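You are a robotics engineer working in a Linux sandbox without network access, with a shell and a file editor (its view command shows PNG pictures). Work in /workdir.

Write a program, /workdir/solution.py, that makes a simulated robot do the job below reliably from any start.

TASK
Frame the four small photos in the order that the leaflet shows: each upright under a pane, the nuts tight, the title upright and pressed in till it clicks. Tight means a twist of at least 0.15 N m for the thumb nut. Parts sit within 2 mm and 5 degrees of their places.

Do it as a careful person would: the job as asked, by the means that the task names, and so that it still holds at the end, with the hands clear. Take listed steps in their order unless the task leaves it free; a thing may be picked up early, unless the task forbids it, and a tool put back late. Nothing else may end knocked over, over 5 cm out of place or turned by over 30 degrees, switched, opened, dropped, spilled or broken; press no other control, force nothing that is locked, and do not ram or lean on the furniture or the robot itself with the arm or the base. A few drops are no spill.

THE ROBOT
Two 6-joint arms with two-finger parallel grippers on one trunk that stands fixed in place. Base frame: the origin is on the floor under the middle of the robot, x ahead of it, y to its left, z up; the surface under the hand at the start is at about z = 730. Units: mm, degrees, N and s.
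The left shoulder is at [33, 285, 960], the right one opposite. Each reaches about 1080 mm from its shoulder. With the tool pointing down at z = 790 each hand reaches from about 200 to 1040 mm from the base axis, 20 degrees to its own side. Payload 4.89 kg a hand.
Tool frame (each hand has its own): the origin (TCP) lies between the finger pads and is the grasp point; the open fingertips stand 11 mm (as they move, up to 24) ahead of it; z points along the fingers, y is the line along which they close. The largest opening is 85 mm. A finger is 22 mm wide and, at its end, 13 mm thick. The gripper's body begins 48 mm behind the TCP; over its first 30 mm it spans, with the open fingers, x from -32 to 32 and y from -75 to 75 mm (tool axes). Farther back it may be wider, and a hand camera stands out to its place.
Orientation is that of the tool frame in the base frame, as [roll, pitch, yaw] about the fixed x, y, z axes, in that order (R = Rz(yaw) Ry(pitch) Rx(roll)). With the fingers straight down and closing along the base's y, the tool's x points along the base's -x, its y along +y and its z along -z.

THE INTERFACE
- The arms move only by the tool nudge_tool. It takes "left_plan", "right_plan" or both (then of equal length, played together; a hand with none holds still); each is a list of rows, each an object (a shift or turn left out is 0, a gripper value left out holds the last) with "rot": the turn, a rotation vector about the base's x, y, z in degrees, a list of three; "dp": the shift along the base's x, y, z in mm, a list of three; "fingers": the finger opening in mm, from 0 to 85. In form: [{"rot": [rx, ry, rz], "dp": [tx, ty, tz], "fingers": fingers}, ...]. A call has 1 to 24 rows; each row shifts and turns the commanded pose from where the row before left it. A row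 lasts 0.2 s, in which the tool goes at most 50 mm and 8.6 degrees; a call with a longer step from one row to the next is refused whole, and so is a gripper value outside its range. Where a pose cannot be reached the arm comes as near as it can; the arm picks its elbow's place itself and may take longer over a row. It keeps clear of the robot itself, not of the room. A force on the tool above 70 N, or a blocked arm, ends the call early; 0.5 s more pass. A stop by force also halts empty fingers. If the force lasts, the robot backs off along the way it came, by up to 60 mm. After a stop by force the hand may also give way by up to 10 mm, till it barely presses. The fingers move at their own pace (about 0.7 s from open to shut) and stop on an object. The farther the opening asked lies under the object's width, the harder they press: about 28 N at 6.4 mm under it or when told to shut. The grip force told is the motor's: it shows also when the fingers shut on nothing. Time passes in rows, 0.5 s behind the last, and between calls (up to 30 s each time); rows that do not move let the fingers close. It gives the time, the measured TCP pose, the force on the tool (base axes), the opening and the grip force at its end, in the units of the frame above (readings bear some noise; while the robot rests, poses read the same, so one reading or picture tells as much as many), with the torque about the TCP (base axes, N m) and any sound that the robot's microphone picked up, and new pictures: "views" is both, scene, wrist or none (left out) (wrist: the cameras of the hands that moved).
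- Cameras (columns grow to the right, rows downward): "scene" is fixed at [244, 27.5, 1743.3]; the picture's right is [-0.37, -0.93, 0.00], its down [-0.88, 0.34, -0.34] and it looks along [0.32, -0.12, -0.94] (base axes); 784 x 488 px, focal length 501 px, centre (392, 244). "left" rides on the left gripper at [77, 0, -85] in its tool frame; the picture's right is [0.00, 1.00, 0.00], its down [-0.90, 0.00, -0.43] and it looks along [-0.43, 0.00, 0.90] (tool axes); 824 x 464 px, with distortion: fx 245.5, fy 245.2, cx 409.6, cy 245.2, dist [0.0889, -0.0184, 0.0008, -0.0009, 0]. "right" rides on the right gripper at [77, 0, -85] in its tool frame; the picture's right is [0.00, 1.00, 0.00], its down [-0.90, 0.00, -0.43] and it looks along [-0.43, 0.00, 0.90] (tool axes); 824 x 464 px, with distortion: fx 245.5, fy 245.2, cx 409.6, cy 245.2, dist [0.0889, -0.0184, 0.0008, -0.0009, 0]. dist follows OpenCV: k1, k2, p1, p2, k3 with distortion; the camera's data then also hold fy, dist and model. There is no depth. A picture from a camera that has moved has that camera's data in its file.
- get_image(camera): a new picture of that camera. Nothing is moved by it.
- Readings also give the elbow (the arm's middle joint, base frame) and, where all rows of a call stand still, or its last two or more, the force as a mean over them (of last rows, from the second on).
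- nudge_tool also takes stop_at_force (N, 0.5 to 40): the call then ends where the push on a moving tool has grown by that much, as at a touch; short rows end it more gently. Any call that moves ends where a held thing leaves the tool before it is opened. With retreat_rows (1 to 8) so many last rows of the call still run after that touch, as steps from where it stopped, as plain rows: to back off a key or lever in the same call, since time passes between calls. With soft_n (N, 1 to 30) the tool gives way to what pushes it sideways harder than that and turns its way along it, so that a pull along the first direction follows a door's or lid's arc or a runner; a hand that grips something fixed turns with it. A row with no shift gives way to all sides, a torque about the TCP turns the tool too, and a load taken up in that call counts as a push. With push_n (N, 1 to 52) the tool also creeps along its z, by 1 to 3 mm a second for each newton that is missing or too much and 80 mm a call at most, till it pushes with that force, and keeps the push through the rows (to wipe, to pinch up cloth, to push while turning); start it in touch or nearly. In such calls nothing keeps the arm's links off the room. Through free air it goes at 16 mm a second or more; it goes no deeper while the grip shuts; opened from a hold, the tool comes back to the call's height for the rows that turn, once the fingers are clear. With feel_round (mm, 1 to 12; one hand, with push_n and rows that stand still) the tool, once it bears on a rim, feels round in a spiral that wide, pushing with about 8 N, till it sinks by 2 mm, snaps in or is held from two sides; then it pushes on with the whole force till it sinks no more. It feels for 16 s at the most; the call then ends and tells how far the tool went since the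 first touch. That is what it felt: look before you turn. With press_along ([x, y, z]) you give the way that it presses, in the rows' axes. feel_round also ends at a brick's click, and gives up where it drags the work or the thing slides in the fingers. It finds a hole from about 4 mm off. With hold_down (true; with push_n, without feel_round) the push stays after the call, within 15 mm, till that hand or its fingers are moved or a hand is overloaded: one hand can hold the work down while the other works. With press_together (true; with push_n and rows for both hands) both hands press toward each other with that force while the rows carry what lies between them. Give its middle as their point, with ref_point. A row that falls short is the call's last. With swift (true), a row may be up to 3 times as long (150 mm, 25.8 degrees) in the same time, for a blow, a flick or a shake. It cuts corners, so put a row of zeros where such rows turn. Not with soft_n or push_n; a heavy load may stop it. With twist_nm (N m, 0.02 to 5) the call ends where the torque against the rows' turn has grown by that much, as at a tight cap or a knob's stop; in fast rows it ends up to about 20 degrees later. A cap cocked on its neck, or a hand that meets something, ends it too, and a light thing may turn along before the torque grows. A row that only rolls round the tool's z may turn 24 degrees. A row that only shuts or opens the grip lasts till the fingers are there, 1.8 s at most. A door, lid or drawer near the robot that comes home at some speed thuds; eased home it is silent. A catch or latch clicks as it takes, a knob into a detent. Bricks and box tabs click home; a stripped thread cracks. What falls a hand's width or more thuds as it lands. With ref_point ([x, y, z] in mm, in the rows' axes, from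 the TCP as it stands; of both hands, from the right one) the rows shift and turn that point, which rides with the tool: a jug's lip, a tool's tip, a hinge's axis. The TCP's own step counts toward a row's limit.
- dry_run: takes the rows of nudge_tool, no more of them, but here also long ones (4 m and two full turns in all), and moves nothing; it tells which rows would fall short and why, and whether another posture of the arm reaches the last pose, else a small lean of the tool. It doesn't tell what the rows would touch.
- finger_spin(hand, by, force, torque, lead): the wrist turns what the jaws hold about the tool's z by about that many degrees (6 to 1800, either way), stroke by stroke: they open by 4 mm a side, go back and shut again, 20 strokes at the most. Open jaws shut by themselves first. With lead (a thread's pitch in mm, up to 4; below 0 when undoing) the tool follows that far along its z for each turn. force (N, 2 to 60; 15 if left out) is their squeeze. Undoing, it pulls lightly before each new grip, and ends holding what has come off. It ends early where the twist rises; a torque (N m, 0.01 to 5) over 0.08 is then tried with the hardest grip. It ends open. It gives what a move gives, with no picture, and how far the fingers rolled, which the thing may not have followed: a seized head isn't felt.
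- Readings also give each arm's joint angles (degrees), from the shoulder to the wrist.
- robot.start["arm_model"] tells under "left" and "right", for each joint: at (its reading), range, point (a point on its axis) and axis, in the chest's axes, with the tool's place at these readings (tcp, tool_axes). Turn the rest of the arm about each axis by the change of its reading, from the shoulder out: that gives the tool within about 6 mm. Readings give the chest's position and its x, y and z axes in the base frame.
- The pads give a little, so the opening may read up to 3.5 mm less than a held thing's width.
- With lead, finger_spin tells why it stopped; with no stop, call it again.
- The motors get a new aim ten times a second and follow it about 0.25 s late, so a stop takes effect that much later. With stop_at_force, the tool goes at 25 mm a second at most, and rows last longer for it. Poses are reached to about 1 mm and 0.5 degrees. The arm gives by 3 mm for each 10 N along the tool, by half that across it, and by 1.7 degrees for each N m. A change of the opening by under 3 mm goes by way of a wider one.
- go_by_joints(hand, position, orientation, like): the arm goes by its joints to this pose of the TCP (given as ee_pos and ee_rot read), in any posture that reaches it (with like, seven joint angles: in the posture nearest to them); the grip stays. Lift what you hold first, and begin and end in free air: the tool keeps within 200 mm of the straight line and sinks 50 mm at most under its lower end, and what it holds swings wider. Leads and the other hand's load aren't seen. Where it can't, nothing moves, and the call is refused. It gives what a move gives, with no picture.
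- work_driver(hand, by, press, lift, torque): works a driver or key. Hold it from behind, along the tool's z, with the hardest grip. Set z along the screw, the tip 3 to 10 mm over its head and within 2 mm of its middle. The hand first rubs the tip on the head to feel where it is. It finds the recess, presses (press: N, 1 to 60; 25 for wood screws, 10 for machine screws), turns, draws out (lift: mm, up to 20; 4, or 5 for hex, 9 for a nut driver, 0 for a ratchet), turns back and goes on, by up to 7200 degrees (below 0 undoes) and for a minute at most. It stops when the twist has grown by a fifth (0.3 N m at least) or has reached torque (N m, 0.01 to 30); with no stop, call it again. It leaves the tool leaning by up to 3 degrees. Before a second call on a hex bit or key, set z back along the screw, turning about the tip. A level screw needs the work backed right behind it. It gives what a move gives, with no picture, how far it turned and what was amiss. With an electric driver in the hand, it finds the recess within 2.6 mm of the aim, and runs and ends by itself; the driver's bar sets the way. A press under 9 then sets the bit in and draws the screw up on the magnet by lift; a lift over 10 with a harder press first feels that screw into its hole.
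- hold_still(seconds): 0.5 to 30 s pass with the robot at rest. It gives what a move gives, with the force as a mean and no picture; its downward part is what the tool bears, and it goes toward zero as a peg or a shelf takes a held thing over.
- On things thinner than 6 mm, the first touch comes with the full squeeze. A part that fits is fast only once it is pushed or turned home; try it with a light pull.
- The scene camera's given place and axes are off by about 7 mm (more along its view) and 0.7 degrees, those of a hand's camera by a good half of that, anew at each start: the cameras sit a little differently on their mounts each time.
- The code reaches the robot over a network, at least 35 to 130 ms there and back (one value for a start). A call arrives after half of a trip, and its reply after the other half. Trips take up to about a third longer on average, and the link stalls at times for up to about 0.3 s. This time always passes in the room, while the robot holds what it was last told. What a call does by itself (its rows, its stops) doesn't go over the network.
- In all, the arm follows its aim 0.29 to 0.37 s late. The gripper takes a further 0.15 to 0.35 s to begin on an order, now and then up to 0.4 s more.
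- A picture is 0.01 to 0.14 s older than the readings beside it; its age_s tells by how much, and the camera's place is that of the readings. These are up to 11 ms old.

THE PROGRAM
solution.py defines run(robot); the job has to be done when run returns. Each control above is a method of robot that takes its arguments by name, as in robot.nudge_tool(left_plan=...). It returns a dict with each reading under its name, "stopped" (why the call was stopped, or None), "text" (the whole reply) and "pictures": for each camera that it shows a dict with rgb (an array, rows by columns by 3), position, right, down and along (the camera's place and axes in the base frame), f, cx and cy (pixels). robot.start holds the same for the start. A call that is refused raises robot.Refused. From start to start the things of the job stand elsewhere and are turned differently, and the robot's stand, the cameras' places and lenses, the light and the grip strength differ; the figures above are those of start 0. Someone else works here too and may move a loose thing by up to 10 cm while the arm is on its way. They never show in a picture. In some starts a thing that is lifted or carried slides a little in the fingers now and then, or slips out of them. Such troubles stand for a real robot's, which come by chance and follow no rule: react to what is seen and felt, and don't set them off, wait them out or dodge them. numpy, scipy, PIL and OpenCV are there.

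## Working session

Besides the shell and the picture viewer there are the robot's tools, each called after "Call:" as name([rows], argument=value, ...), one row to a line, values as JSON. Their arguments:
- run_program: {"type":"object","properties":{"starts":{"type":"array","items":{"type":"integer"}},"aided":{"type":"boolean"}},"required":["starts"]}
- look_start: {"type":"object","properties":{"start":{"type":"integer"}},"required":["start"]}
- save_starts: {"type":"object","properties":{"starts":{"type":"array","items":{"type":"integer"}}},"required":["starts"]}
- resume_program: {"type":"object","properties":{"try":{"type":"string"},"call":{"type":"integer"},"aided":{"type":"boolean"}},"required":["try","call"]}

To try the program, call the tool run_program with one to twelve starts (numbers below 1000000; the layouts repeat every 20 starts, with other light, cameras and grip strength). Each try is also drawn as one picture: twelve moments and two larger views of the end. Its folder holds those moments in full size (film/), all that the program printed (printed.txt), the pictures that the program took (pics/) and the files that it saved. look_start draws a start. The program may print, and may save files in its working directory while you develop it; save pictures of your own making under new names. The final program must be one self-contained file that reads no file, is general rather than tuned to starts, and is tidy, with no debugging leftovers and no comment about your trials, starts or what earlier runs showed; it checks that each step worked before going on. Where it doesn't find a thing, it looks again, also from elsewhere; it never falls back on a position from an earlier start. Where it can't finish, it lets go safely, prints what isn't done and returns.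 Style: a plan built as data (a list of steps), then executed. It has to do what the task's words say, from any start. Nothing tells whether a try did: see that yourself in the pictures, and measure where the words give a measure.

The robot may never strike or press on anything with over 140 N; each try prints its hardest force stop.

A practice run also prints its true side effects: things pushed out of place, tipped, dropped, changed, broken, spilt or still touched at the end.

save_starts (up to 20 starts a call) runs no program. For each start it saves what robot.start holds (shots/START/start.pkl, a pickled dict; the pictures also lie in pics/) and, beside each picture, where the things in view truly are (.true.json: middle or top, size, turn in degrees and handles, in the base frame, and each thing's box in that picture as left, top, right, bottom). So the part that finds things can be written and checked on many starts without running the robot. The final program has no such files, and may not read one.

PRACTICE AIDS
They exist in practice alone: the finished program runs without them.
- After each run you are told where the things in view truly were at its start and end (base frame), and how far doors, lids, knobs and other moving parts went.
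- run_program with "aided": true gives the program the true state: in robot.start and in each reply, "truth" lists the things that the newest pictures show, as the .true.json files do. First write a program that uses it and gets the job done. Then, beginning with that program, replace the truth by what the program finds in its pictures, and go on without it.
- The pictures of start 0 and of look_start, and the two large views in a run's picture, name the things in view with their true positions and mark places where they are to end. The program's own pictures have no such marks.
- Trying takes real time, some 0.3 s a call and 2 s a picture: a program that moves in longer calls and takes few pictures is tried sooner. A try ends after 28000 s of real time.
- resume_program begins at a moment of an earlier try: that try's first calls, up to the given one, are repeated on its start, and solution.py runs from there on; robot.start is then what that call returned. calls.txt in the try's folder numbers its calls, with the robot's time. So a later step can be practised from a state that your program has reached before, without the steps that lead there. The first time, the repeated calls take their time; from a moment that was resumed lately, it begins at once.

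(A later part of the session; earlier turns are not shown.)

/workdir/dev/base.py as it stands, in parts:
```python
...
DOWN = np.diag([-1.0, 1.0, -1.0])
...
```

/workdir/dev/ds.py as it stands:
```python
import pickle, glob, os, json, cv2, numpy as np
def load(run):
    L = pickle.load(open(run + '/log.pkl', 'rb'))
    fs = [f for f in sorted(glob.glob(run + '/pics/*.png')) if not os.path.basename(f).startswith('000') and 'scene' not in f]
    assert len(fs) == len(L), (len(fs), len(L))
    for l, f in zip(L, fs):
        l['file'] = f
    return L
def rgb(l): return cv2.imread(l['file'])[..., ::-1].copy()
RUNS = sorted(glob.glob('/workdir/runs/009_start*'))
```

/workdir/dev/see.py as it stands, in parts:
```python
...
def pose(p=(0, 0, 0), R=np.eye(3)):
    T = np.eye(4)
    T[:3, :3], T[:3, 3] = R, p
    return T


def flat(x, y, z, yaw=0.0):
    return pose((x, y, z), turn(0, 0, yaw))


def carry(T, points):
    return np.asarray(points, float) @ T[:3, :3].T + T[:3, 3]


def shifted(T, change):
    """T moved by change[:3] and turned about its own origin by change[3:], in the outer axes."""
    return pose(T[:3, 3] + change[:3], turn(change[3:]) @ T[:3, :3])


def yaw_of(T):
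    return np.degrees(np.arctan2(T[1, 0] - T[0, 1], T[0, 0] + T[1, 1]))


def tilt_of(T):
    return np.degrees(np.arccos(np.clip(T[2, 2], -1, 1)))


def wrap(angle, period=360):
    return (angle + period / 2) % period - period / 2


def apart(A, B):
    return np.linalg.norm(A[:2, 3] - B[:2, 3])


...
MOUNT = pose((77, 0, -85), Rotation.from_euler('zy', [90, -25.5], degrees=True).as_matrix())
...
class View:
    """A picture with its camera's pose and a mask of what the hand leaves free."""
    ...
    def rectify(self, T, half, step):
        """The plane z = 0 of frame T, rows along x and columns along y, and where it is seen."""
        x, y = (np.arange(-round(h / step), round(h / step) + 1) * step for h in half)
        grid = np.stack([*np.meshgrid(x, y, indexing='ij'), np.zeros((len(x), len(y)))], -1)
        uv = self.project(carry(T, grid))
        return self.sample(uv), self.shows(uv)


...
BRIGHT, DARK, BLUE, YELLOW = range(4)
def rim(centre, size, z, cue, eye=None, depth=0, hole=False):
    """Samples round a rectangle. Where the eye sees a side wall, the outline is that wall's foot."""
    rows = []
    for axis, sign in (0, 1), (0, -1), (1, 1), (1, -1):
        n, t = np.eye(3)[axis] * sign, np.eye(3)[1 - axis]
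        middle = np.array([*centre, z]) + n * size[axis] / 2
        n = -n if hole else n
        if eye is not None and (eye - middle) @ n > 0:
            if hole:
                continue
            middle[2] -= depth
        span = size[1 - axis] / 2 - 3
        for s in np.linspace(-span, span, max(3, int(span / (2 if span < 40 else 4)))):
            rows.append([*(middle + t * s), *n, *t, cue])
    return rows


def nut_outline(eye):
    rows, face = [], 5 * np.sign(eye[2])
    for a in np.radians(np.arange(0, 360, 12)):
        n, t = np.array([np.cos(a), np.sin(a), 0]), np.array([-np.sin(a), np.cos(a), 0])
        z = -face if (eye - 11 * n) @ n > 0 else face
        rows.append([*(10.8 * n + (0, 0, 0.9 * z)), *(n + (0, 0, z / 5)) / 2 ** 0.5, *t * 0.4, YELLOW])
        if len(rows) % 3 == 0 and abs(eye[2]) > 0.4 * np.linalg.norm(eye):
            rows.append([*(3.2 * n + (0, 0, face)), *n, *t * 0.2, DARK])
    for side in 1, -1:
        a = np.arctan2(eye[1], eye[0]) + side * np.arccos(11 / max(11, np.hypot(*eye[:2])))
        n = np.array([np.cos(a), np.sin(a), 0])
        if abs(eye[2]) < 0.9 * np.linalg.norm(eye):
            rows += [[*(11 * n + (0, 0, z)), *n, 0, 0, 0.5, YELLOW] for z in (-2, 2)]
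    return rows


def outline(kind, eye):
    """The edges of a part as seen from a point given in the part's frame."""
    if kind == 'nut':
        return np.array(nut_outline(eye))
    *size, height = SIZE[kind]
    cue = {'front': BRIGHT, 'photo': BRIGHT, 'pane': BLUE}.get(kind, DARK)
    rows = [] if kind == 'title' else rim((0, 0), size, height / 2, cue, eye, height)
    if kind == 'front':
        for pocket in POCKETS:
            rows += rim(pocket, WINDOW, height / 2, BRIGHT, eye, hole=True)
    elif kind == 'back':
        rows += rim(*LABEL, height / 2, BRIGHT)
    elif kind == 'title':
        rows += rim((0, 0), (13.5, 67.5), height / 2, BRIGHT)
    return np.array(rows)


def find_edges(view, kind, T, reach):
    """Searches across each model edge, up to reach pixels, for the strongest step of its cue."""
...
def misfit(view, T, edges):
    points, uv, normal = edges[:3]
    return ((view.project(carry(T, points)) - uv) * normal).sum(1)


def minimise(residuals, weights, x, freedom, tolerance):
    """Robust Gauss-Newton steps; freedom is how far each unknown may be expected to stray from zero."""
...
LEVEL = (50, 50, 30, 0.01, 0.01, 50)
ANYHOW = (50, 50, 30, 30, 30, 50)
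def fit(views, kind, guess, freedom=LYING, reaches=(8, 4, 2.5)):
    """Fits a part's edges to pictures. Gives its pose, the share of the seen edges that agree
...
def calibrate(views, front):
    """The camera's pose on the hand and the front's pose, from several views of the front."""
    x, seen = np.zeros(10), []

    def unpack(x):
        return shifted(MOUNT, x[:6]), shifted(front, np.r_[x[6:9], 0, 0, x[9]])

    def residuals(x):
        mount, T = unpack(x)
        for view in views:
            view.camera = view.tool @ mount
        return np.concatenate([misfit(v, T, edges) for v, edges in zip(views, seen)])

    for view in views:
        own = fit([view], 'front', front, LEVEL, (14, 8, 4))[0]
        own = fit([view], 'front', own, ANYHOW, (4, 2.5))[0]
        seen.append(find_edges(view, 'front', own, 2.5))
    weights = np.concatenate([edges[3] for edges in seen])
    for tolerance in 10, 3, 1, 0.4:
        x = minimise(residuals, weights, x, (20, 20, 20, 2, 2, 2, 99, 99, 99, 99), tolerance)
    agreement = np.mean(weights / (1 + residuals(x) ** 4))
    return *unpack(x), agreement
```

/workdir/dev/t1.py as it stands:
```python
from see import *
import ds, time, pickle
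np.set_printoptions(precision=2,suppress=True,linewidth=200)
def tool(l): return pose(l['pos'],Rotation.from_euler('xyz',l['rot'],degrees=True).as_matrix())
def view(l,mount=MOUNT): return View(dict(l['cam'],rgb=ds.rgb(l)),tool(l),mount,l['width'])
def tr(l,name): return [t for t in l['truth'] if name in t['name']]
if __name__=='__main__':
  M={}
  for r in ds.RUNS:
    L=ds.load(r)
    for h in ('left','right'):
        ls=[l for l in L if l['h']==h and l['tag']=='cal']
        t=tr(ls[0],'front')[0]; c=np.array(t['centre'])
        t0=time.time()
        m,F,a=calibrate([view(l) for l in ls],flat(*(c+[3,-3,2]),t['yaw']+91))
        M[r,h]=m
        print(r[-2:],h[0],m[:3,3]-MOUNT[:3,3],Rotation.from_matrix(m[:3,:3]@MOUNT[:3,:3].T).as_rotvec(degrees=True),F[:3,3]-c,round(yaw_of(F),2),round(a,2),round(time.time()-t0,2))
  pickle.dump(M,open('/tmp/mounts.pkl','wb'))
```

```bash
cd /workdir/dev; cat > t2.py <<'EOF'
from t1 import *
M=pickle.load(open('/tmp/mounts.pkl','rb'))
for r in [ds.RUNS[i] for i in (0,3,4)]:
    L=ds.load(r)
    for h in ('left','right'):
        t=tr(L[0],'front')[0]; c=np.array(t['centre'])
        for l in [l for l in L if l['h']==h and l['tag'] in('cal','survey','back')]:
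            v=view(l,M[r,h])
            F,a,s=fit([v],'front',flat(*c,t['yaw']+90),ANYHOW)
            cam=View(dict(l['cam'],rgb=ds.rgb(l))).camera
            d=np.linalg.inv(tool(l))@cam
            print(r[-2:],h[0],l['tag'],F[:3,3]-c,Rotation.from_matrix(F[:3,:3]).as_rotvec(degrees=True),round(a,2),round(s,2),'|',d[:3,3]-MOUNT[:3,3],Rotation.from_matrix(d[:3,:3]@MOUNT[:3,:3].T).as_rotvec(degrees=True),l['cam']['age_s'])
EOF
python t2.py
```

```text
20 l cal [ 1.05  0.17 -1.33] [-0.16  0.21 -0.61] 0.85 0.95 | [-1.   -0.42  0.4 ] [-0.02  0.06 -0.08] 0.114
20 l cal [ 0.14  0.34 -0.77] [ 0.01 -0.01 -0.43] 1.0 0.91 | [-0.12 -0.73  0.67] [-0.04  0.06 -0.08] 0.122
20 l cal [ 0.27  0.25 -0.96] [ 0.1  -0.16 -0.42] 1.0 0.97 | [-0.91 -0.22  0.08] [ 0.01  0.06 -0.13] 0.121
20 l cal [ 0.25  0.34 -0.99] [ 0.01  0.03 -0.43] 1.0 0.91 | [-0.22  0.76  0.55] [ 0.06 -0.04 -0.12] 0.12
20 l survey [-1.93  1.88 -1.84] [ 0.35 -0.01 -0.43] 0.92 0.97 | [-1.   -0.19  0.7 ] [-0.01  0.02 -0.18] 0.109
20 l survey [0. 0. 0.] [0. 0. 0.] 0.0 0.0 | [-0.99 -0.23  1.16] [-0.02  0.03 -0.09] 0.113
20 l back [ 0.4   0.67 -1.72] [ 0.16 -0.62 -0.44] 0.99 0.58 | [-0.98 -0.51  0.72] [-0.07  0.07 -0.1 ] 0.119
20 r cal [ 1.23 -0.04 -1.71] [0.35 0.16 0.31] 0.81 0.95 | [-0.9  -1.09  1.1 ] [-0.05  0.06 -0.17] 0.11
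20 r cal [ 0.16  0.44 -0.98] [ 0.03 -0.1   0.03] 0.99 0.89 | [-1.29  0.22  1.08] [ 0.03  0.03 -0.09] 0.108
20 r cal [ 0.24  0.18 -1.33] [-0.06 -0.4   0.03] 0.99 0.96 | [-0.59 -0.07  1.22] [ 0.02  0.06 -0.15] 0.107
20 r cal [ 0.18  0.32 -0.95] [-0.02  0.25  0.07] 0.99 0.89 | [0.2  0.08 1.34] [ 0.01 -0.   -0.08] 0.106
20 r survey [ 0.05  0.13 -1.06] [ 0.04 -0.29  0.03] 1.0 0.96 | [-0.56 -0.35  1.33] [ 0.05  0.04 -0.18] 0.101
20 r survey [0. 0. 0.] [0. 0. 0.] 0.0 0.0 | [-0.45 -0.61  1.4 ] [-0.    0.07 -0.17] 0.096
20 r back [ 0.66 -0.18 -2.03] [-0.02 -1.03  0.06] 0.96 0.53 | [-0.49 -0.41  1.56] [-0.05  0.04 -0.11] 0.088
24 l cal [ 0.86  0.34 -2.79] [-0.15  0.12 -0.6 ] 0.83 0.96 | [ 0.2  -0.51  0.7 ] [0.1  0.07 0.02] 0.026
24 l cal [ 0.18  0.1  -2.4 ] [-0.06 -0.09 -0.38] 0.99 0.88 | [0.32 0.26 0.65] [-0.02 -0.01  0.02] 0.04
24 l cal [ 0.16  0.29 -2.65] [-0.02 -0.25 -0.36] 0.98 0.96 | [-0.37 -0.78  0.16] [-0.01  0.09  0.03] 0.044
24 l cal [ 0.16 -0.05 -2.3 ] [ 0.08  0.25 -0.44] 0.99 0.88 | [-0.88 -0.22  0.84] [ 0.09 -0.02 -0.03] 0.028
24 l survey [-1.09  0.39 -2.19] [ 0.01 -0.25 -0.39] 0.9 0.92 | [-0.2  -0.39  0.3 ] [-0.07  0.11  0.  ] 0.053
24 l survey [0. 0. 0.] [0. 0. 0.] 0.0 0.0 | [ 0.35 -0.35  0.49] [0.01 0.03 0.05] 0.048
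24 l back [ 1.34  1.13 -3.03] [ 0.12 -0.96 -0.4 ] 0.97 0.49 | [ 0.43 -0.64  0.38] [0.04 0.05 0.01] 0.032
24 r cal [ 0.69  0.03 -2.09] [0.12 0.   0.54] 0.82 0.95 | [-0.26 -0.89  3.04] [-0.11  0.02 -0.  ] 0.033
24 r cal [ 0.09 -0.07 -1.59] [-0.   -0.08  0.38] 0.99 0.91 | [-1.29 -0.51  3.  ] [ 0.04  0.03 -0.  ] 0.04
24 r cal [ 0.17 -0.02 -1.67] [-0.02 -0.15  0.32] 0.99 0.96 | [-0.84  0.07  3.18] [-0.03  0.04 -0.04] 0.024
24 r cal [ 0.17 -0.06 -1.95] [-0.04  0.14  0.34] 0.99 0.91 | [-1.09  0.77  2.74] [-0.11 -0.1  -0.06] 0.051
24 r survey [-1.43 -0.51 -1.36] [ 0.04 -0.13  0.46] 1.0 1.0 | [-0.47 -0.05  3.1 ] [0.04 0.07 0.08] 0.033
24 r survey [0. 0. 0.] [0. 0. 0.] 0.0 0.0 | [-0.26 -0.46  3.34] [-0.01  0.03  0.01] 0.038
24 r back [ 1.04 -1.08 -2.12] [-0.1  -0.87  0.32] 0.97 0.58 | [-0.21 -0.4   3.01] [-0.06  0.06 -0.02] 0.035
25 l cal [ 0.58  0.24 -1.01] [-0.17  0.1  -0.31] 0.89 0.95 | [ 0.65 -0.35  0.73] [0.04 0.02 0.03] 0.028
25 l cal [ 0.19 -0.01 -0.63] [-0.07 -0.05 -0.2 ] 0.99 0.88 | [0.65 0.59 0.7 ] [-0.03  0.01 -0.01] 0.039
25 l cal [ 0.12  0.05 -0.81] [ 0.01 -0.29 -0.12] 0.99 0.96 | [ 0.11 -0.88  0.83] [-0.02  0.07  0.07] 0.05
25 l cal [ 0.08 -0.01 -0.78] [-0.    0.07 -0.17] 1.0 0.89 | [-0.78 -0.43  0.25] [ 0.12 -0.01  0.06] 0.028
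25 l survey [-0.76  0.46  0.14] [ 0.1  -0.24 -0.19] 0.9 0.93 | [ 0.55 -0.19  0.73] [-0.04 -0.   -0.02] 0.027
25 l survey [0. 0. 0.] [0. 0. 0.] 0.0 0.0 | [ 0.42 -0.09  0.75] [ 0.08 -0.05  0.07] 0.028
25 l back [0.75 0.13 0.32] [ 0.73  0.32 -0.12] 1.0 0.23 | [ 0.49 -0.43  0.18] [0.08 0.09 0.05] 0.029
25 r cal [ 0.55 -0.22 -1.27] [0.3  0.08 0.42] 0.89 0.94 | [ 0.7 -0.   1.3] [0.02 0.05 0.02] 0.044
25 r cal [ 0.05  0.08 -0.85] [ 0.04 -0.1   0.28] 0.99 0.87 | [-0.16 -0.7   0.95] [0.06 0.01 0.04] 0.019
25 r cal [ 0.03 -0.02 -0.92] [-0.04 -0.21  0.27] 0.98 0.96 | [0.16 0.57 1.07] [-0.01  0.06  0.07] 0.037
25 r cal [ 0.03  0.14 -0.57] [-0.02  0.16  0.23] 0.99 0.87 | [-0.29  0.71  1.55] [-0.07  0.04 -0.01] 0.036
25 r survey [-0.86 -0.18 -0.29] [ 0.17 -0.06  0.22] 1.0 0.99 | [ 0.65 -0.07  1.13] [ 0.08  0.05 -0.01] 0.025
25 r survey [0. 0. 0.] [0. 0. 0.] 0.0 0.0 | [ 0.61 -0.28  1.59] [ 0.01 -0.03 -0.02] 0.026
25 r back [ 0.01 -1.21 -2.38] [ 0.28 -0.84  0.22] 0.98 0.46 | [0.63 0.1  0.96] [-0.02  0.02  0.03] 0.02
```

```bash
cd /workdir/dev; python - <<'EOF'
s=open('see.py').read()
s=s.replace('''            if hole:
                continue
            middle[2] -= depth''','''            if not depth:
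                continue
            middle[2] -= depth''')
s=s.replace("rim((0, 0), size, height / 2, cue, eye, height)","rim((0, 0), size, height / 2, cue, eye, 0 if kind == 'front' else height)")
open('see.py','w').write(s)
EOF
python t1.py; python t2.py | cut -c1-75 | head -28
```

```text
20 l [ 3.27 -0.09 -0.78] [-0.16 -0.03  0.53] [ 0.22  0.31 -0.93] -0.39 1.0 0.37
20 r [-0.08 -2.2   6.77] [-0.12  0.21  0.12] [ 0.2   0.29 -1.02] -0.01 0.98 0.29
21 l [-6.01  0.76 13.48] [ 0.02 -0.46 -0.08] [-0.09  0.33 -0.62] -0.67 0.96 0.28
21 r [-0.5  -1.81 -0.22] [-0.28  0.18 -0.22] [-0.07  0.15 -2.33] -0.48 0.97 0.29
22 l [-1.86 -3.38  4.03] [-0.03  0.1   0.48] [-0.04  0.17 -2.24] -0.36 0.99 0.3
22 r [ 2.14 -0.55  1.06] [-0.18  0.   -0.27] [-0.02 -0.08 -0.86] 0.03 0.97 0.31
24 l [-5.9   1.11 10.58] [-0.6  -0.05  0.57] [ 0.16  0.16 -2.42] -0.33 0.98 0.33
24 r [ 5.48  0.97 -5.77] [-0.29 -0.11 -0.21] [ 0.15 -0.06 -1.78] 0.3 0.98 0.3
25 l [-6.63 -4.38  4.5 ] [-0.4  -0.27  0.09] [ 0.12  0.03 -0.75] -0.06 0.99 0.3
25 r [-0.39 -1.12 -4.71] [-0.32  0.28  0.  ] [-0.01  0.06 -0.78] 0.1 0.98 0.33
27 l [1.58 0.86 2.53] [0.29 0.21 0.73] [ 0.21 -0.04 -0.61] -0.29 0.96 0.3
27 r [-0.21  2.61  5.22] [ 0.12 -0.32 -0.01] [ 0.   -0.11 -0.64] 0.06 0.98 0.33
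29 l [-5.66  0.39 10.53] [-0.07 -0.36  0.19] [-0.42  0.   -1.4 ] -0.5 0.98 0.28
29 r [ 2.69 -0.45  5.02] [0.23 0.69 0.39] [-0.29 -0.01 -1.06] -0.54 0.98 0.29
32 l [-1.42  0.63  5.54] [ 0.32 -0.21  0.32] [ 0.09 -0.48 -0.84] 0.22 0.95 0.28
32 r [-3.01  1.7   4.51] [-0.17  0.16 -0.29] [ 0.13 -0.48 -1.2 ] 0.12 0.96 0.29
33 l [ 0.5  -0.95 -4.7 ] [-0.44 -0.13  0.45] [ 0.09  0.39 -2.61] 0.83 0.98 0.3
33 r [-0.71  0.3   4.64] [-0.41  0.26 -0.25] [ 0.33  0.15 -0.91] 1.61 0.99 0.28
34 l [ 1.14  1.57 -0.94] [-0.1   0.01 -0.2 ] [-0.11  0.05 -0.32] -0.85 0.98 0.28
34 r [ 1.18 -2.9  -2.12] [ 0.06  0.08 -0.04] [-0.44  0.01 -1.72] -0.65 0.98 0.28
35 l [-4.25 -3.28  2.97] [0.15 0.38 0.45] [ 0.03  0.08 -1.94] -0.3 0.99 0.28
35 r [-3.98  1.51  5.06] [-0.09 -0.13 -0.08] [-0.03 -0.14 -0.99] -0.14 0.98 0.28
38 l [-0.27 -0.77 -4.01] [0.01 0.03 0.32] [-0.22 -0.19  0.02] 1.18 0.99 0.28
38 r [ 0.99 -2.02 -5.31] [ 0.18  0.48 -0.3 ] [-0.2  -0.24 -1.52] 1.54 0.99 0.28
20 l cal [ 0.16  0.22 -0.86] [ 0.04 -0.18 -0.35] 1.0 0.94 | [-1.   -0.42  0
20 l cal [ 0.16  0.36 -0.88] [-0.01  0.   -0.38] 1.0 0.91 | [-0.12 -0.73  0
20 l cal [ 0.25  0.25 -1.06] [ 0.11 -0.16 -0.37] 1.0 0.97 | [-0.91 -0.22  0
20 l cal [ 0.23  0.32 -1.1 ] [ 0.03  0.01 -0.38] 1.0 0.91 | [-0.22  0.76  0
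20 l survey [-1.7   1.95 -1.78] [ 0.36  0.04 -0.38] 1.0 0.97 | [-1.   -0.19
20 l survey [0. 0. 0.] [0. 0. 0.] 0.0 0.0 | [-0.99 -0.23  1.16] [-0.02  0.0
20 l back [ 0.45  0.52 -1.76] [ 0.15 -0.6  -0.39] 0.99 0.58 | [-0.98 -0.51 
20 r cal [ 0.34 -0.13 -1.22] [ 0.17 -0.25  0.06] 0.98 0.93 | [-0.9  -1.09  
20 r cal [ 0.17  0.41 -1.04] [ 0.04 -0.1  -0.02] 0.99 0.89 | [-1.29  0.22  
20 r cal [ 0.23  0.18 -1.39] [-0.06 -0.4  -0.03] 0.99 0.96 | [-0.59 -0.07  
20 r cal [ 0.17  0.35 -1.01] [-0.03  0.24  0.02] 0.99 0.89 | [0.2  0.08 1.3
20 r survey [ 0.31 -0.1  -0.77] [ 0.03 -0.27 -0.01] 1.0 0.96 | [-0.56 -0.35
20 r survey [0. 0. 0.] [0. 0. 0.] 0.0 0.0 | [-0.45 -0.61  1.4 ] [-0.    0.0
20 r back [ 0.71 -0.04 -2.04] [-0.   -1.01  0.01] 0.96 0.53 | [-0.49 -0.41 
24 l cal [ 0.19  0.39 -2.41] [-0.03 -0.18 -0.38] 0.99 0.96 | [ 0.2  -0.51  
24 l cal [ 0.19  0.14 -2.43] [-0.07 -0.08 -0.33] 0.99 0.88 | [0.32 0.26 0.6
24 l cal [ 0.15  0.28 -2.67] [-0.01 -0.25 -0.31] 0.98 0.96 | [-0.37 -0.78  
24 l cal [ 0.15 -0.09 -2.33] [ 0.09  0.24 -0.39] 0.99 0.88 | [-0.88 -0.22  
24 l survey [-0.84  0.39 -2.09] [ 0.   -0.21 -0.34] 1.0 0.91 | [-0.2  -0.39
24 l survey [0. 0. 0.] [0. 0. 0.] 0.0 0.0 | [ 0.35 -0.35  0.49] [0.01 0.03 
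24 l back [ 1.38  0.99 -3.  ] [ 0.1  -0.94 -0.35] 0.97 0.49 | [ 0.43 -0.64 
24 r cal [ 0.19 -0.01 -1.82] [-0.01 -0.23  0.36] 0.99 0.94 | [-0.26 -0.89  
24 r cal [ 0.1  -0.09 -1.7 ] [ 0.01 -0.06  0.33] 0.99 0.91 | [-1.29 -0.51  
24 r cal [ 0.15 -0.02 -1.77] [-0.03 -0.15  0.27] 0.99 0.96 | [-0.84  0.07  
24 r cal [ 0.15 -0.03 -2.06] [-0.05  0.13  0.29] 0.99 0.91 | [-1.09  0.77  
24 r survey [-1.19 -0.74 -1.12] [ 0.01 -0.09  0.41] 1.0 1.0 | [-0.47 -0.05 
24 r survey [0. 0. 0.] [0. 0. 0.] 0.0 0.0 | [-0.26 -0.46  3.34] [-0.01  0.0
24 r back [ 1.09 -0.93 -2.17] [-0.09 -0.85  0.26] 0.97 0.58 | [-0.21 -0.4  
```

```bash
cd /workdir/dev; cat > t3.py <<'EOF'
from t1 import *
import sys
def calib(views, front, zfree, bias, extra=False):
    x, seen = np.zeros(14), []
    c0=views[0].centre.copy(); f0=views[0].focal.copy()
    def unpack(x):
        return shifted(MOUNT, x[:6]), shifted(front, np.r_[x[6:9], 0, 0, x[9]])
    def residuals(x):
        mount, T = unpack(x)
        for view in views:
            view.camera = view.tool @ mount; view.centre=c0+x[11:13]; view.focal=f0+x[13]
        return np.concatenate([misfit(v, T, edges) for v, edges in zip(views, seen)])+x[10]
    for view in views:
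        own = fit([view], 'front', front, LEVEL, (14, 8, 4))[0]
        own = fit([view], 'front', own, ANYHOW, (4, 2.5))[0]
        seen.append(find_edges(view, 'front', own, 2.5))
    weights = np.concatenate([edges[3] for edges in seen])
    e=9 if extra else 1e-4
    for tolerance in 10, 3, 1, 0.4:
        x = minimise(residuals, weights, x, (20, 20, 20, 2, 2, 2, 99, 99, zfree, 99, bias,e,e,e), tolerance)
    r=residuals(x)
    return x, np.median(abs(r))*1.48
for name,tags,zf,b,ex in (('plain',('cal',),99,1e-4,0),('bias',('cal',),99,9,0),('bias+survey',('cal','survey'),99,9,0),('bias+z',('cal',),.001,9,0),('bias+z+survey',('cal','survey','back'),.001,9,0),('all',('cal','survey','back'),99,9,1)):
  X={'left':[],'right':[]}
  for r in ds.RUNS:
    L=ds.load(r)
    for h in ('left','right'):
        ls=[l for l in L if l['h']==h and l['tag'] in tags]
        t=tr(ls[0],'front')[0]; c=np.array(t['centre'])
        x,s=calib([view(l) for l in ls],flat(*c,t['yaw']+90),zf,b,ex)
        X[h].append(np.r_[x,s])
  print(name)
  for h in X: print('  mean',np.mean(X[h],0)); print('  std ',np.std(X[h],0))
  print('  L-R',np.mean(np.array(X['left'])-X['right'],0)[6:10],np.std(np.array(X['left'])-X['right'],0)[6:10])
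EOF
python t3.py
```

```text
plain
  mean [-2.13 -0.63  3.64 -0.08 -0.07  0.32  0.    0.07 -1.22 -0.13 -0.   -0.    0.    0.    0.24]
  std  [3.31 1.91 5.53 0.27 0.23 0.26 0.18 0.23 0.84 0.27 0.   0.   0.   0.   0.03]
  mean [ 0.3  -0.33  1.18 -0.11  0.15 -0.1  -0.02 -0.04 -1.23  0.16 -0.    0.    0.    0.    0.25]
  std  [2.4  1.69 4.46 0.2  0.26 0.2  0.21 0.19 0.48 0.31 0.   0.   0.   0.   0.03]
  L-R [ 0.02  0.11  0.01 -0.29] [0.14 0.1  1.06 0.24]
bias
  mean [-2.07 -0.61  3.66 -0.09 -0.07  0.36 -0.01  0.08 -0.96 -0.18 -0.19 -0.    0.   -0.    0.25]
  std  [3.36 1.91 5.51 0.27 0.22 0.25 0.17 0.22 0.78 0.25 0.08 0.   0.   0.   0.03]
  mean [ 0.36 -0.36  1.22 -0.1   0.14 -0.14 -0.03 -0.04 -0.96  0.22 -0.21  0.    0.   -0.    0.24]
  std  [2.43 1.68 4.43 0.2  0.27 0.19 0.21 0.19 0.51 0.3  0.06 0.   0.   0.   0.03]
  L-R [ 0.02  0.11 -0.   -0.39] [0.15 0.09 1.01 0.22]
bias+survey
  mean [-2.09 -0.84  3.56 -0.07 -0.08  0.16 -0.04  0.1  -0.98  0.02 -0.08 -0.    0.    0.    0.27]
  std  [3.25 1.88 5.58 0.26 0.24 0.18 0.17 0.21 0.78 0.18 0.11 0.   0.   0.   0.03]
  mean [ 0.41 -0.13  1.22 -0.07  0.13 -0.07 -0.04 -0.07 -1.02  0.16 -0.14  0.    0.    0.    0.27]
  std  [2.39 1.7  4.52 0.23 0.27 0.18 0.22 0.21 0.44 0.22 0.07 0.   0.   0.   0.03]
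  L-R [-0.    0.17  0.04 -0.14] [0.18 0.1  0.92 0.11]
bias+z
  mean [-1.94 -0.6   2.75 -0.07 -0.07  0.3  -0.04  0.03 -0.   -0.11 -0.22 -0.    0.   -0.    0.25]
  std  [3.34 1.9  5.5  0.26 0.21 0.24 0.17 0.22 0.   0.23 0.08 0.   0.   0.   0.03]
  mean [ 0.46 -0.32  0.26 -0.11  0.16 -0.07 -0.06 -0.   -0.    0.15 -0.24  0.    0.   -0.    0.26]
  std  [2.46 1.68 4.72 0.2  0.26 0.18 0.22 0.19 0.   0.28 0.05 0.   0.   0.   0.03]
  L-R [ 0.02  0.04  0.   -0.26] [0.16 0.08 0.   0.21]
bias+z+survey
  mean [-2.01 -0.92  2.44 -0.08 -0.04  0.11 -0.04  0.06  0.    0.07 -0.06  0.    0.    0.    0.3 ]
  std  [3.31 1.89 5.63 0.27 0.24 0.17 0.18 0.22 0.   0.2  0.1  0.   0.   0.   0.03]
  mean [ 0.51 -0.02  0.02 -0.06  0.16 -0.   -0.02 -0.05  0.    0.1  -0.11  0.    0.    0.    0.3 ]
  std  [2.41 1.7  4.68 0.22 0.27 0.18 0.22 0.18 0.   0.2  0.08 0.   0.   0.   0.04]
  L-R [-0.01  0.11 -0.   -0.02] [0.18 0.11 0.   0.08]
all
  mean [-2.23 -0.65  1.67 -0.07 -0.07  0.08 -0.05  0.04  0.11  0.1  -0.09  0.31  0.74  0.51  0.27]
  std  [3.4  2.16 5.37 0.26 0.27 0.18 0.17 0.24 0.63 0.21 0.12 0.77 0.56 1.2  0.02]
  mean [ 0.37 -0.17 -0.96 -0.08  0.13  0.02 -0.05 -0.01  0.42  0.07 -0.15 -0.12  0.64  0.44  0.28]
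  std  [2.37 1.6  5.04 0.21 0.3  0.2  0.2  0.18 0.42 0.21 0.07 0.38 0.41 1.82 0.03]
  L-R [ 0.    0.05 -0.31  0.03] [0.15 0.11 0.76 0.08]
```

```bash
cd /workdir/dev; sed -i 's/(20, 20, 20, 2, 2, 2, 99, 99, 99, 99)/(20, 20, 20, 2, 2, 2, 99, 99, 0.1, 99)/' see.py; sed -i "s/l\['tag'\]=='cal'\]/l['tag'] in ('cal','survey','back')]/; s/c+\[3,-3,2\]/c+[3,-3,0]/" t1.py; python t1.py | awk '{print $NF, $(NF-1)}' | tr '\n' ';'; cat > t4.py <<'EOF'
from t1 import *
import sys
M=pickle.load(open('/tmp/mounts.pkl','rb'))
def kind_of(n): return [k for k in ('photo','pane','nut','title','back','front') if k in n][0]
def near(l,name):
    p=np.array(l['pos'][:2]); ts=tr(l,name)
    return min(ts,key=lambda t:np.linalg.norm(np.array(t['centre'][:2])-p))
def rv(T): return Rotation.from_matrix(T[:3,:3]).as_rotvec(degrees=True)
if __name__=='__main__':
  S={}
  for r in ds.RUNS:
    L=ds.load(r)
    for i,l in enumerate(L):
        if i and l['tag']==L[i-1]['tag'] and l['tag'] not in('cal','survey','back') and l['pos'][2]<L[i-1]['pos'][2]-20:
            t=near(l,l['tag']); k=kind_of(l['tag']); c=np.array(t['centre'])
            if t['tilt']: continue
            vs=[view(x,M[r,l['h']]) for x in (L[i-1],l)]
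            g=flat(*(c+[2,-2,0]),t['yaw']+92)
            A=fit(vs[:1],k,g);B=fit(vs[1:],k,g);C=fit(vs,k,g,ANYHOW);D=fit(vs[1:],k,g,ANYHOW)
            y=lambda T:wrap(yaw_of(T)-t['yaw']-90)
            row=np.r_[B[0][:2,3]-c[:2],y(B[0]),B[1],B[2],(A[0]-B[0])[:2,3],y(A[0])-y(B[0]),A[1],C[0][:3,3]-c,tilt_of(C[0]),D[0][:3,3]-c,tilt_of(D[0])]
            S.setdefault(k,[]).append(row)
  for k in S:
    a=np.array(S[k]);print(k,len(a),'  low: x y yaw agree seen | hi-low x y yaw agree | both xyz tilt | low xyz tilt');print(' med ',np.median(a,0));print(' std ',a.std(0));print(' min ',a.min(0));print(' max ',a.max(0))
  for r in ds.RUNS:
    L=ds.load(r)
    for l in L:
        if l['tag']=='back':
            t=tr(l,'back')[0];c=np.array([*t['centre'][:2],748])
            B=fit([view(l,M[r,l['h']])],'back',flat(*(c+[2,-2,0]),t['yaw']+90.5))
            print(r[-2:],l['h'][0],B[0][:2,3]-c[:2],round(wrap(yaw_of(B[0])-t['yaw']-90),2),np.array(B[1:]),end=' | ' if l['h']=='left' else '\n')
EOF
python t4.py
```

```text
0.54 0.92;0.48 0.98;0.46 0.96;0.49 0.95;0.44 0.96;0.44 0.96;0.44 0.95;0.45 0.97;0.45 0.89;0.45 0.97;0.45 0.95;0.45 0.98;0.44 0.97;0.46 0.98;0.44 0.9;0.45 0.92;0.44 0.94;0.49 0.94;0.49 0.98;0.46 0.98;0.45 0.98;0.45 0.97;0.48 0.98;0.47 0.97;photo 48   low: x y yaw agree seen | hi-low x y yaw agree | both xyz tilt | low xyz tilt
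 med  [ 0.71 -0.25  0.04  0.96  1.    0.18  0.05  0.04  0.94  0.45 -0.23  0.73  1.38  0.53 -0.25  0.49  1.13]
 std  [0.27 0.34 0.21 0.03 0.   0.38 0.26 0.13 0.03 0.41 0.34 0.44 0.28 0.38 0.34 0.46 0.27]
 min  [ 0.23 -1.11 -0.33  0.85  1.   -0.51 -0.47 -0.24  0.84 -0.28 -1.12 -0.07  0.82 -0.1  -1.11 -0.43  0.48]
 max  [1.32 0.48 0.53 1.   1.   1.37 0.75 0.46 0.99 1.34 0.63 1.64 1.98 1.4  0.54 1.54 1.85]
nut 30   low: x y yaw agree seen | hi-low x y yaw agree | both xyz tilt | low xyz tilt
 med  [ 0.22 -0.16  9.41  0.95  1.   -0.12  0.13 -3.2   0.96  0.68 -0.08 -1.03  2.73  4.68 -0.12 -7.46  2.47]
 std  [0.68 0.45 5.32 0.14 0.   1.37 0.25 5.5  0.17 5.92 0.96 6.33 1.54 6.93 1.01 8.63 1.43]
 min  [ -2.89  -2.06   2.65   0.16   1.    -0.97  -0.25 -29.78   0.   -31.02  -5.2   -7.61   1.34 -29.88  -5.41 -19.54   0.87]
 max  [ 1.16  0.65 31.78  0.97  1.    7.32  0.8   2.66  0.99  5.43  0.58 31.82  9.91 11.8   0.64 30.63  8.88]
pane 36   low: x y yaw agree seen | hi-low x y yaw agree | both xyz tilt | low xyz tilt
 med  [ 0.28  0.16  0.25  0.93  1.    0.17  0.1  -0.09  0.97  0.28  0.14  0.08  0.93  0.21  0.08  0.28  1.16]
 std  [0.34 0.31 0.21 0.03 0.   0.39 0.27 0.16 0.02 0.46 0.3  0.57 0.34 0.45 0.33 0.64 0.38]
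 min  [-0.32 -0.43 -0.19  0.87  1.   -0.71 -0.52 -0.4   0.92 -0.6  -0.31 -1.15  0.21 -0.54 -0.59 -1.73  0.39]
 max  [1.01 0.92 0.75 0.98 1.   1.12 0.76 0.38 1.   1.25 0.83 1.73 1.6  1.14 0.85 1.43 1.98]
title 10   low: x y yaw agree seen | hi-low x y yaw agree | both xyz tilt | low xyz tilt
 med  [ 0.62 -0.43  0.05  0.94  1.   -0.36  0.31  0.02  0.98  1.15 -0.7  -2.33  0.96  0.98 -0.55 -2.01  0.97]
 std  [0.33 0.72 0.23 0.02 0.   0.37 0.39 0.09 0.02 0.47 1.32 0.5  0.66 0.45 1.27 0.59 0.42]
 min  [-0.19 -1.01 -0.34  0.91  1.   -1.07 -0.15 -0.12  0.94  0.07 -1.87 -3.01  0.28  0.06 -1.76 -2.78  0.33]
 max  [ 1.05  1.14  0.41  0.96  1.    0.23  1.06  0.23  1.    1.77  1.96 -1.5   2.4   1.55  2.06 -0.77  1.75]
20 l [-0.06 -0.98] 0.04 [0.87 0.93] | 20 r [ 0.35 -0.04] -0.05 [0.92 0.93]
21 l [-0.06  0.08] 0.36 [0.93 0.91] | 21 r [ 0.12 -0.4 ] 0.19 [0.95 0.91]
22 l [ 0.08 -0.41] -0.11 [0.95 0.92] | 22 r [-0.04  0.6 ] 0.08 [0.94 0.93]
24 l [0.6  0.24] -0.03 [0.94 0.91] | 24 r [ 0.61 -0.29] -0.06 [0.93 0.92]
25 l [0.53 0.08] 0.08 [0.75 0.9 ] | 25 r [ 0.22 -0.37] 0.03 [0.77 0.9 ]
27 l [0.68 0.61] 0.26 [0.89 0.93] | 27 r [0.34 0.14] 0.26 [0.88 0.92]
29 l [-0.57 -0.48] -0.29 [0.89 0.91] | 29 r [-0.05 -0.14] -0.42 [0.92 0.94]
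32 l [0.61 0.55] 0.24 [0.94 0.91] | 32 r [0.48 0.35] 0.24 [0.92 0.92]
33 l [-0.09 -0.02] 0.4 [0.86 0.91] | 33 r [ 0.7  -0.69] 0.42 [0.93 0.91]
34 l [0.07 0.7 ] 0.1 [0.92 0.91] | 34 r [-0.33  0.53] 0.24 [0.92 0.91]
35 l [0.04 0.05] -0.0 [0.9 0.9] | 35 r [ 0.48 -0.42] -0.06 [0.95 0.91]
38 l [-0.14  0.42] 0.37 [0.89 0.91] | 38 r [ 0.34 -0.51] 0.3 [0.91 0.91]
```

```bash
cd /workdir/dev; cat > t5.py <<'EOF'
from t4 import *
S={}
for r in ds.RUNS:
    L=ds.load(r)
    for i,l in enumerate(L):
        if l['tag'] in('cal','survey'): continue
        k=kind_of(l['tag']); t=near(l,l['tag']); c=np.array(t['centre'])
        if t['tilt']: continue
        if k=='back': c[2]=748
        lo='lo' if l['tag']==L[i-1]['tag'] and l['pos'][2]<L[i-1]['pos'][2]-20 else 'hi'
        v=view(l,M[r,l['h']]); T=flat(*c,(t['yaw']+90) if k!='nut' else 0)
        if k=='title': T=flat(*c,yaw_of(v.tool@pose(R=DOWN))+90)
        e=find_edges(v,k,T,3); m=-misfit(v,T,e)
        E=outline(k,carry(np.linalg.inv(T),v.camera[:3,3]))
        for p,mm,w in zip(e[0],m,e[3]):
            row=E[np.argmin(np.linalg.norm(E[:,:3]-p,axis=1))]
            key=(k,lo,int(row[9]),tuple(row[3:5].round().astype(int).tolist()) if k!='nut' else int(np.degrees(np.arctan2(row[4],row[3]))%360//45),round(float(p[2])))
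            if w>.3: S.setdefault(key,[]).append(mm)
for k in sorted(S):
    if len(S[k])>25: print(k,len(S[k]),round(np.median(S[k]),2),round(np.median(abs(S[k]-np.median(S[k])))*1.48,2))
EOF
python t5.py
```

```text
('back', 'hi', 0, (-1, 0), 9) 312 0.16 0.42
('back', 'hi', 0, (0, -1), 9) 72 -0.01 0.38
('back', 'hi', 0, (0, 1), 9) 72 -0.1 0.43
('back', 'hi', 0, (1, 0), 9) 312 0.22 0.38
('back', 'hi', 1, (-1, 0), -9) 779 -0.31 0.48
('back', 'hi', 1, (-1, 0), 9) 88 0.19 0.76
('back', 'hi', 1, (0, -1), 9) 309 -0.2 0.65
('back', 'hi', 1, (0, 1), 9) 326 -0.27 0.47
('back', 'hi', 1, (1, 0), -9) 156 -0.45 0.4
('back', 'hi', 1, (1, 0), 9) 533 -0.31 0.37
('nut', 'hi', 1, 0, 5) 31 -0.74 0.56
('nut', 'hi', 1, 1, 5) 62 -0.7 0.49
('nut', 'hi', 1, 2, 5) 62 -0.19 0.34
('nut', 'hi', 1, 3, 5) 62 -0.02 0.3
('nut', 'hi', 1, 4, 5) 62 0.04 0.3
('nut', 'hi', 1, 5, 5) 62 0.11 0.23
('nut', 'hi', 1, 6, 5) 62 0.15 0.31
('nut', 'hi', 1, 7, 5) 31 -0.06 0.52
('nut', 'hi', 3, 0, 4) 124 -0.26 0.42
('nut', 'hi', 3, 1, 4) 124 0.06 0.46
('nut', 'hi', 3, 2, -4) 112 -0.51 0.47
('nut', 'hi', 3, 2, -2) 29 -0.02 0.37
('nut', 'hi', 3, 2, 2) 29 0.1 0.23
('nut', 'hi', 3, 3, -4) 93 -0.74 0.26
('nut', 'hi', 3, 4, -4) 124 -0.8 0.39
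('nut', 'hi', 3, 5, -4) 113 -0.55 0.49
('nut', 'hi', 3, 5, -2) 29 0.43 0.28
('nut', 'hi', 3, 5, 2) 29 0.24 0.31
('nut', 'hi', 3, 6, 4) 123 -0.21 0.35
('nut', 'hi', 3, 7, 4) 93 -0.32 0.32
('nut', 'lo', 1, 0, 5) 29 -0.48 0.53
('nut', 'lo', 1, 1, 5) 58 -0.4 0.59
('nut', 'lo', 1, 2, 5) 58 -0.14 0.53
('nut', 'lo', 1, 3, 5) 58 -0.12 0.59
('nut', 'lo', 1, 4, 5) 59 0.02 0.57
('nut', 'lo', 1, 5, 5) 58 0.39 0.46
('nut', 'lo', 1, 6, 5) 59 0.72 0.51
('nut', 'lo', 1, 7, 5) 29 0.46 0.58
('nut', 'lo', 3, 0, 4) 116 0.01 0.61
('nut', 'lo', 3, 1, 4) 115 0.28 0.52
('nut', 'lo', 3, 2, -4) 90 -0.73 0.66
('nut', 'lo', 3, 2, -2) 29 -0.32 0.76
('nut', 'lo', 3, 2, 2) 29 -0.13 0.5
('nut', 'lo', 3, 2, 4) 28 0.38 0.47
('nut', 'lo', 3, 3, -4) 88 -0.78 0.63
('nut', 'lo', 3, 4, -4) 116 -0.87 0.52
('nut', 'lo', 3, 5, -4) 92 -0.6 0.62
('nut', 'lo', 3, 5, -2) 29 0.46 0.43
('nut', 'lo', 3, 5, 2) 29 0.55 0.46
('nut', 'lo', 3, 6, 4) 116 0.17 0.61
('nut', 'lo', 3, 7, 4) 87 -0.02 0.57
('pane', 'hi', 2, (-1, 0), -2) 392 -0.61 0.58
('pane', 'hi', 2, (0, -1), 2) 576 -0.26 0.48
('pane', 'hi', 2, (0, 1), 2) 576 0.4 0.47
('pane', 'hi', 2, (1, 0), 2) 396 0.37 0.54
('pane', 'lo', 2, (-1, 0), -2) 395 -0.67 0.71
('pane', 'lo', 2, (0, -1), 2) 571 -0.33 0.86
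('pane', 'lo', 2, (0, 1), 2) 576 0.23 0.42
('pane', 'lo', 2, (1, 0), 2) 396 0.18 0.52
('photo', 'hi', 0, (-1, 0), -2) 508 -1.24 0.59
('photo', 'hi', 0, (0, -1), 2) 767 0.51 0.52
('photo', 'hi', 0, (0, 1), 2) 767 0.1 0.46
('photo', 'hi', 0, (1, 0), 2) 526 0.35 0.37
('photo', 'lo', 0, (-1, 0), -2) 487 -1.37 0.57
('photo', 'lo', 0, (0, -1), 2) 766 0.56 0.5
('photo', 'lo', 0, (0, 1), 2) 766 -0.13 0.49
('photo', 'lo', 0, (1, 0), 2) 528 0.47 0.44
('title', 'hi', 0, (-1, 0), 6) 150 -0.41 0.43
('title', 'hi', 0, (0, -1), 6) 30 -0.25 0.28
('title', 'hi', 0, (0, 1), 6) 30 -0.46 0.64
('title', 'hi', 0, (1, 0), 6) 150 0.08 0.39
('title', 'lo', 0, (-1, 0), 6) 150 -0.37 0.76
('title', 'lo', 0, (0, -1), 6) 30 -0.37 0.29
('title', 'lo', 0, (0, 1), 6) 28 -1.68 0.47
('title', 'lo', 0, (1, 0), 6) 149 0.13 0.71
```

```bash
cd /workdir/dev; cat > t6.py <<'EOF'
from t4 import *
def bands(v,T):
    rgb,seen=v.rectify(T@pose((0,0,2)),(33,21),1.0)
    b=np.log(rgb.mean(1)[:66].reshape(11,6,3).mean(1)+5)
    f=np.stack([b.mean(1),2*(b[:,0]-b[:,1]),b[:,:2].mean(1)-b[:,2]],1)
    return f-f.mean(0),seen.all()
S={};TT=[]
for r in ds.RUNS:
    L=ds.load(r)
    for l in L:
        if l['tag']=='cal': continue
        v=view(l,M[r,l['h']])
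        for t in tr(l,'photo')+tr(l,'pane'):
            T=flat(*t['centre'],t['yaw']+90)
            if apart(T,v.camera)>260: continue
            f,ok=bands(v,T)
            if ok: S.setdefault(t['name'],[]).append(f)
        if 'title' in l['tag']:
            t=tr(l,'title')[0]
            T=fit([v],'title',flat(*t['centre'],t['yaw']+90),ANYHOW)[0]
            TT.append(v.rectify(T@pose((0,0,6)),(8,35),.25)[0][::-1,::-1])
tm={k:np.mean(v,0) for k,v in S.items()}
def ncc(a,b): return (a*b).sum()/np.linalg.norm(a)/np.linalg.norm(b)
for k in S:
    print(k,len(S[k]),'norm',np.percentile([np.linalg.norm(f) for f in S[k]],[0,50,100]));print((tm[k].T*100).round().astype(int).tolist())
    for j in tm:
        if 'photo' in j: print('    vs',j,np.percentile([ncc(f,tm[j]) for f in S[k]],[0,50,100]),np.percentile([ncc(f[::-1],tm[j]) for f in S[k]],[0,50,100]))
im=np.vstack([np.hstack(TT[i:i+4]) for i in range(0,24,4)]).astype(np.uint8)
cv2.imwrite('/tmp/a.png',im[...,::-1]); pickle.dump(TT,open('/tmp/titles.pkl','wb'))
EOF
python - <<'EOF'
s=open('/workdir/dev/see.py').read()
s=s.replace("(13.5, 67.5)","(13.3, 66.8)")
s=s.replace("rim((0, 0), size, height / 2, cue, eye, 0 if kind == 'front' else height)","rim((0, 0), size, height / 2, cue, eye, wall)")
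s=s.replace("""    cue = {'front': BRIGHT, 'photo': BRIGHT, 'pane': BLUE}.get(kind, DARK)
""","""    cue, wall = {'front': (BRIGHT, 0), 'photo': (BRIGHT, 1.5), 'pane': (BLUE, 3)}.get(kind, (DARK, height))
""")
s=s.replace("""        z = -face if (eye - 11 * n) @ n > 0 else face
        rows.append([*(10.8 * n + (0, 0, 0.9 * z)),""","""        radius, z = (10.4, -face) if (eye - 11 * n) @ n > 0 else (10.8, face)
        rows.append([*(radius * n + (0, 0, 0.9 * z)),""")
open('/workdir/dev/see.py','w').write(s)
EOF
python t6.py
```

```text
small poppy photo 82 norm [1.81 1.91 2.11]
[[-40, -40, -33, -28, -25, -20, -2, 58, 58, 43, 30], [87, 52, 20, -16, -28, -33, -28, -6, -8, -16, -24], [26, 24, 23, 20, 20, 19, -9, -24, -28, -33, -40]]
    vs small poppy photo [0.99 1.   1.  ] [-0.6  -0.58 -0.54]
    vs small beach photo [0.34 0.37 0.39] [-0.28 -0.25 -0.22]
    vs small autumn photo [0.72 0.75 0.76] [-0.84 -0.83 -0.8 ]
    vs small snow photo [0.13 0.17 0.19] [0.11 0.13 0.14]
small beach photo 66 norm [1.   1.13 1.16]
[[-8, -4, 7, -30, -27, 11, 26, 21, 19, 1, -15], [22, 22, -7, -42, -43, 13, 22, 17, 8, 0, -12], [22, 21, -2, -26, -27, 8, 15, 9, 2, -6, -17]]
    vs small poppy photo [0.31 0.36 0.41] [-0.29 -0.25 -0.22]
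    vs small beach photo [0.99 1.   1.  ] [-0.66 -0.64 -0.63]
    vs small autumn photo [0.07 0.1  0.15] [-0.2  -0.14 -0.09]
    vs small snow photo [0.18 0.23 0.28] [-0.41 -0.34 -0.28]
small autumn photo 106 norm [1.19 1.49 1.68]
[[-33, -36, -32, -25, -15, -9, 4, 15, 45, 49, 37], [22, 20, 26, 19, 19, 19, -1, -15, -28, -37, -42], [18, 16, 18, 18, 21, 21, -3, -17, -25, -32, -36]]
    vs small poppy photo [0.72 0.75 0.77] [-0.83 -0.82 -0.82]
    vs small beach photo [0.08 0.11 0.12] [-0.17 -0.15 -0.12]
    vs small autumn photo [0.99 1.   1.  ] [-0.83 -0.8  -0.77]
    vs small snow photo [-0.09 -0.06 -0.03] [0.06 0.08 0.1 ]
small snow photo 68 norm [0.42 0.45 0.48]
[[7, 5, 6, 12, -14, -24, 4, 15, 12, -4, -18], [1, 1, 0, 0, -3, -6, 2, 7, 4, 0, -5], [3, 2, 1, 1, 0, -4, -1, 4, 2, -2, -7]]
    vs small poppy photo [0.06 0.15 0.29] [0.01 0.14 0.21]
    vs small beach photo [0.1  0.23 0.31] [-0.39 -0.34 -0.26]
    vs small autumn photo [-0.15 -0.07  0.07] [-0.06  0.1   0.19]
    vs small snow photo [0.94 0.99 1.  ] [0.18 0.36 0.51]
acrylic pane 221 norm [0.16 0.27 0.54]
[[-9, -5, -4, -2, -2, -1, -1, 1, 2, 9, 12], [-8, 0, 3, 3, 3, 3, 2, 2, 2, -2, -8], [-5, 0, 2, 2, 1, 1, 1, 1, 1, -1, -3]]
    vs small poppy photo [-0.63  0.18  0.61] [-0.68 -0.39  0.29]
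    vs small beach photo [-0.3  -0.11  0.22] [-0.26 -0.12  0.1 ]
    vs small autumn photo [-0.33  0.46  0.82] [-0.7  -0.26  0.66]
    vs small snow photo [-0.39 -0.2   0.36] [-0.36  0.27  0.51]
```

View /tmp/a.png

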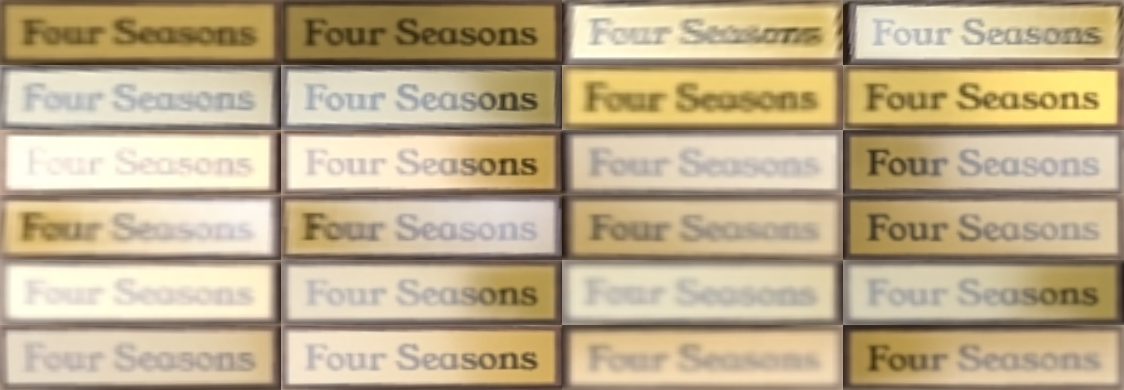

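```bash
cd /workdir/dev; cat > t7.py <<'EOF'
import pickle,numpy as np,cv2
TT=pickle.load(open('/tmp/titles.pkl','rb'))
def ink(t):
    g=t[...,:2].mean(-1)[8:-8,10:-10]
    d=cv2.GaussianBlur(cv2.dilate(g,np.ones((9,9))),(0,0),4)-g
    return d/cv2.blur(d,(41,49))
m=np.mean([ink(TT[i]) for i in (1,5,7,9,11,13,15,17,19,21,23)],0)
print(m.shape)
s=cv2.resize(m[6:42,10:250],(60,9),interpolation=cv2.INTER_AREA)
for row in s: print("    '"+''.join('#' if v>1.75 else ' ' for v in row)+"',")
s=cv2.resize(m[6:42,10:250],(80,12),interpolation=cv2.INTER_AREA)
for row in s: print("    '"+''.join('#' if v>1.85 else ' ' for v in row)+"',")
EOF
python t7.py
```

```text
(49, 261)
    '                                                            ',
    ' #####                   ####                               ',
    ' ###                    ##  #                               ',
    ' ###    #         ###   ###     #   #    #    #   ###   ##  ',
    ' ##### ###### ## ####    #### ###### ## ### ########## #### ',
    ' ###  ## ####  # ##        ######### ## ###### ## #  # #### ',
    ' ###  ## #### ## ##     ##  ####  ## #### #### ## # #### ## ',
    ' ###   ###  ########    #####  ### #### ###  ### ########## ',
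    '                                                            ',
    '                                                                                ',
    '                                                                                ',
    ' #######                        #######                                         ',
    '  ###                           ###  ##                                         ',
    '  ###                    ##     ###                                        ###  ',
    '  #####  ##### ### ### ######    #####   #### ###### #####  ####  ###### #####  ',
    '  ##### ##  #####  ##  #####      ##### ## #####  ## ###   ##  ## ### ## #####  ',
    '  ###   ##   ####  ##  ###      #    ####### ###  ##  #######  ## ##  ##  ##### ',
    '  ###   ###  ##### ### ###      ##   ######   ##  ##    #####  ## ##  ##    ### ',
    ' ####    #####  ##########      #######  ######################## ### ######### ',
    '  ###     ##     #     ###       ###                                       ##   ',
    '                                                                                ',
```

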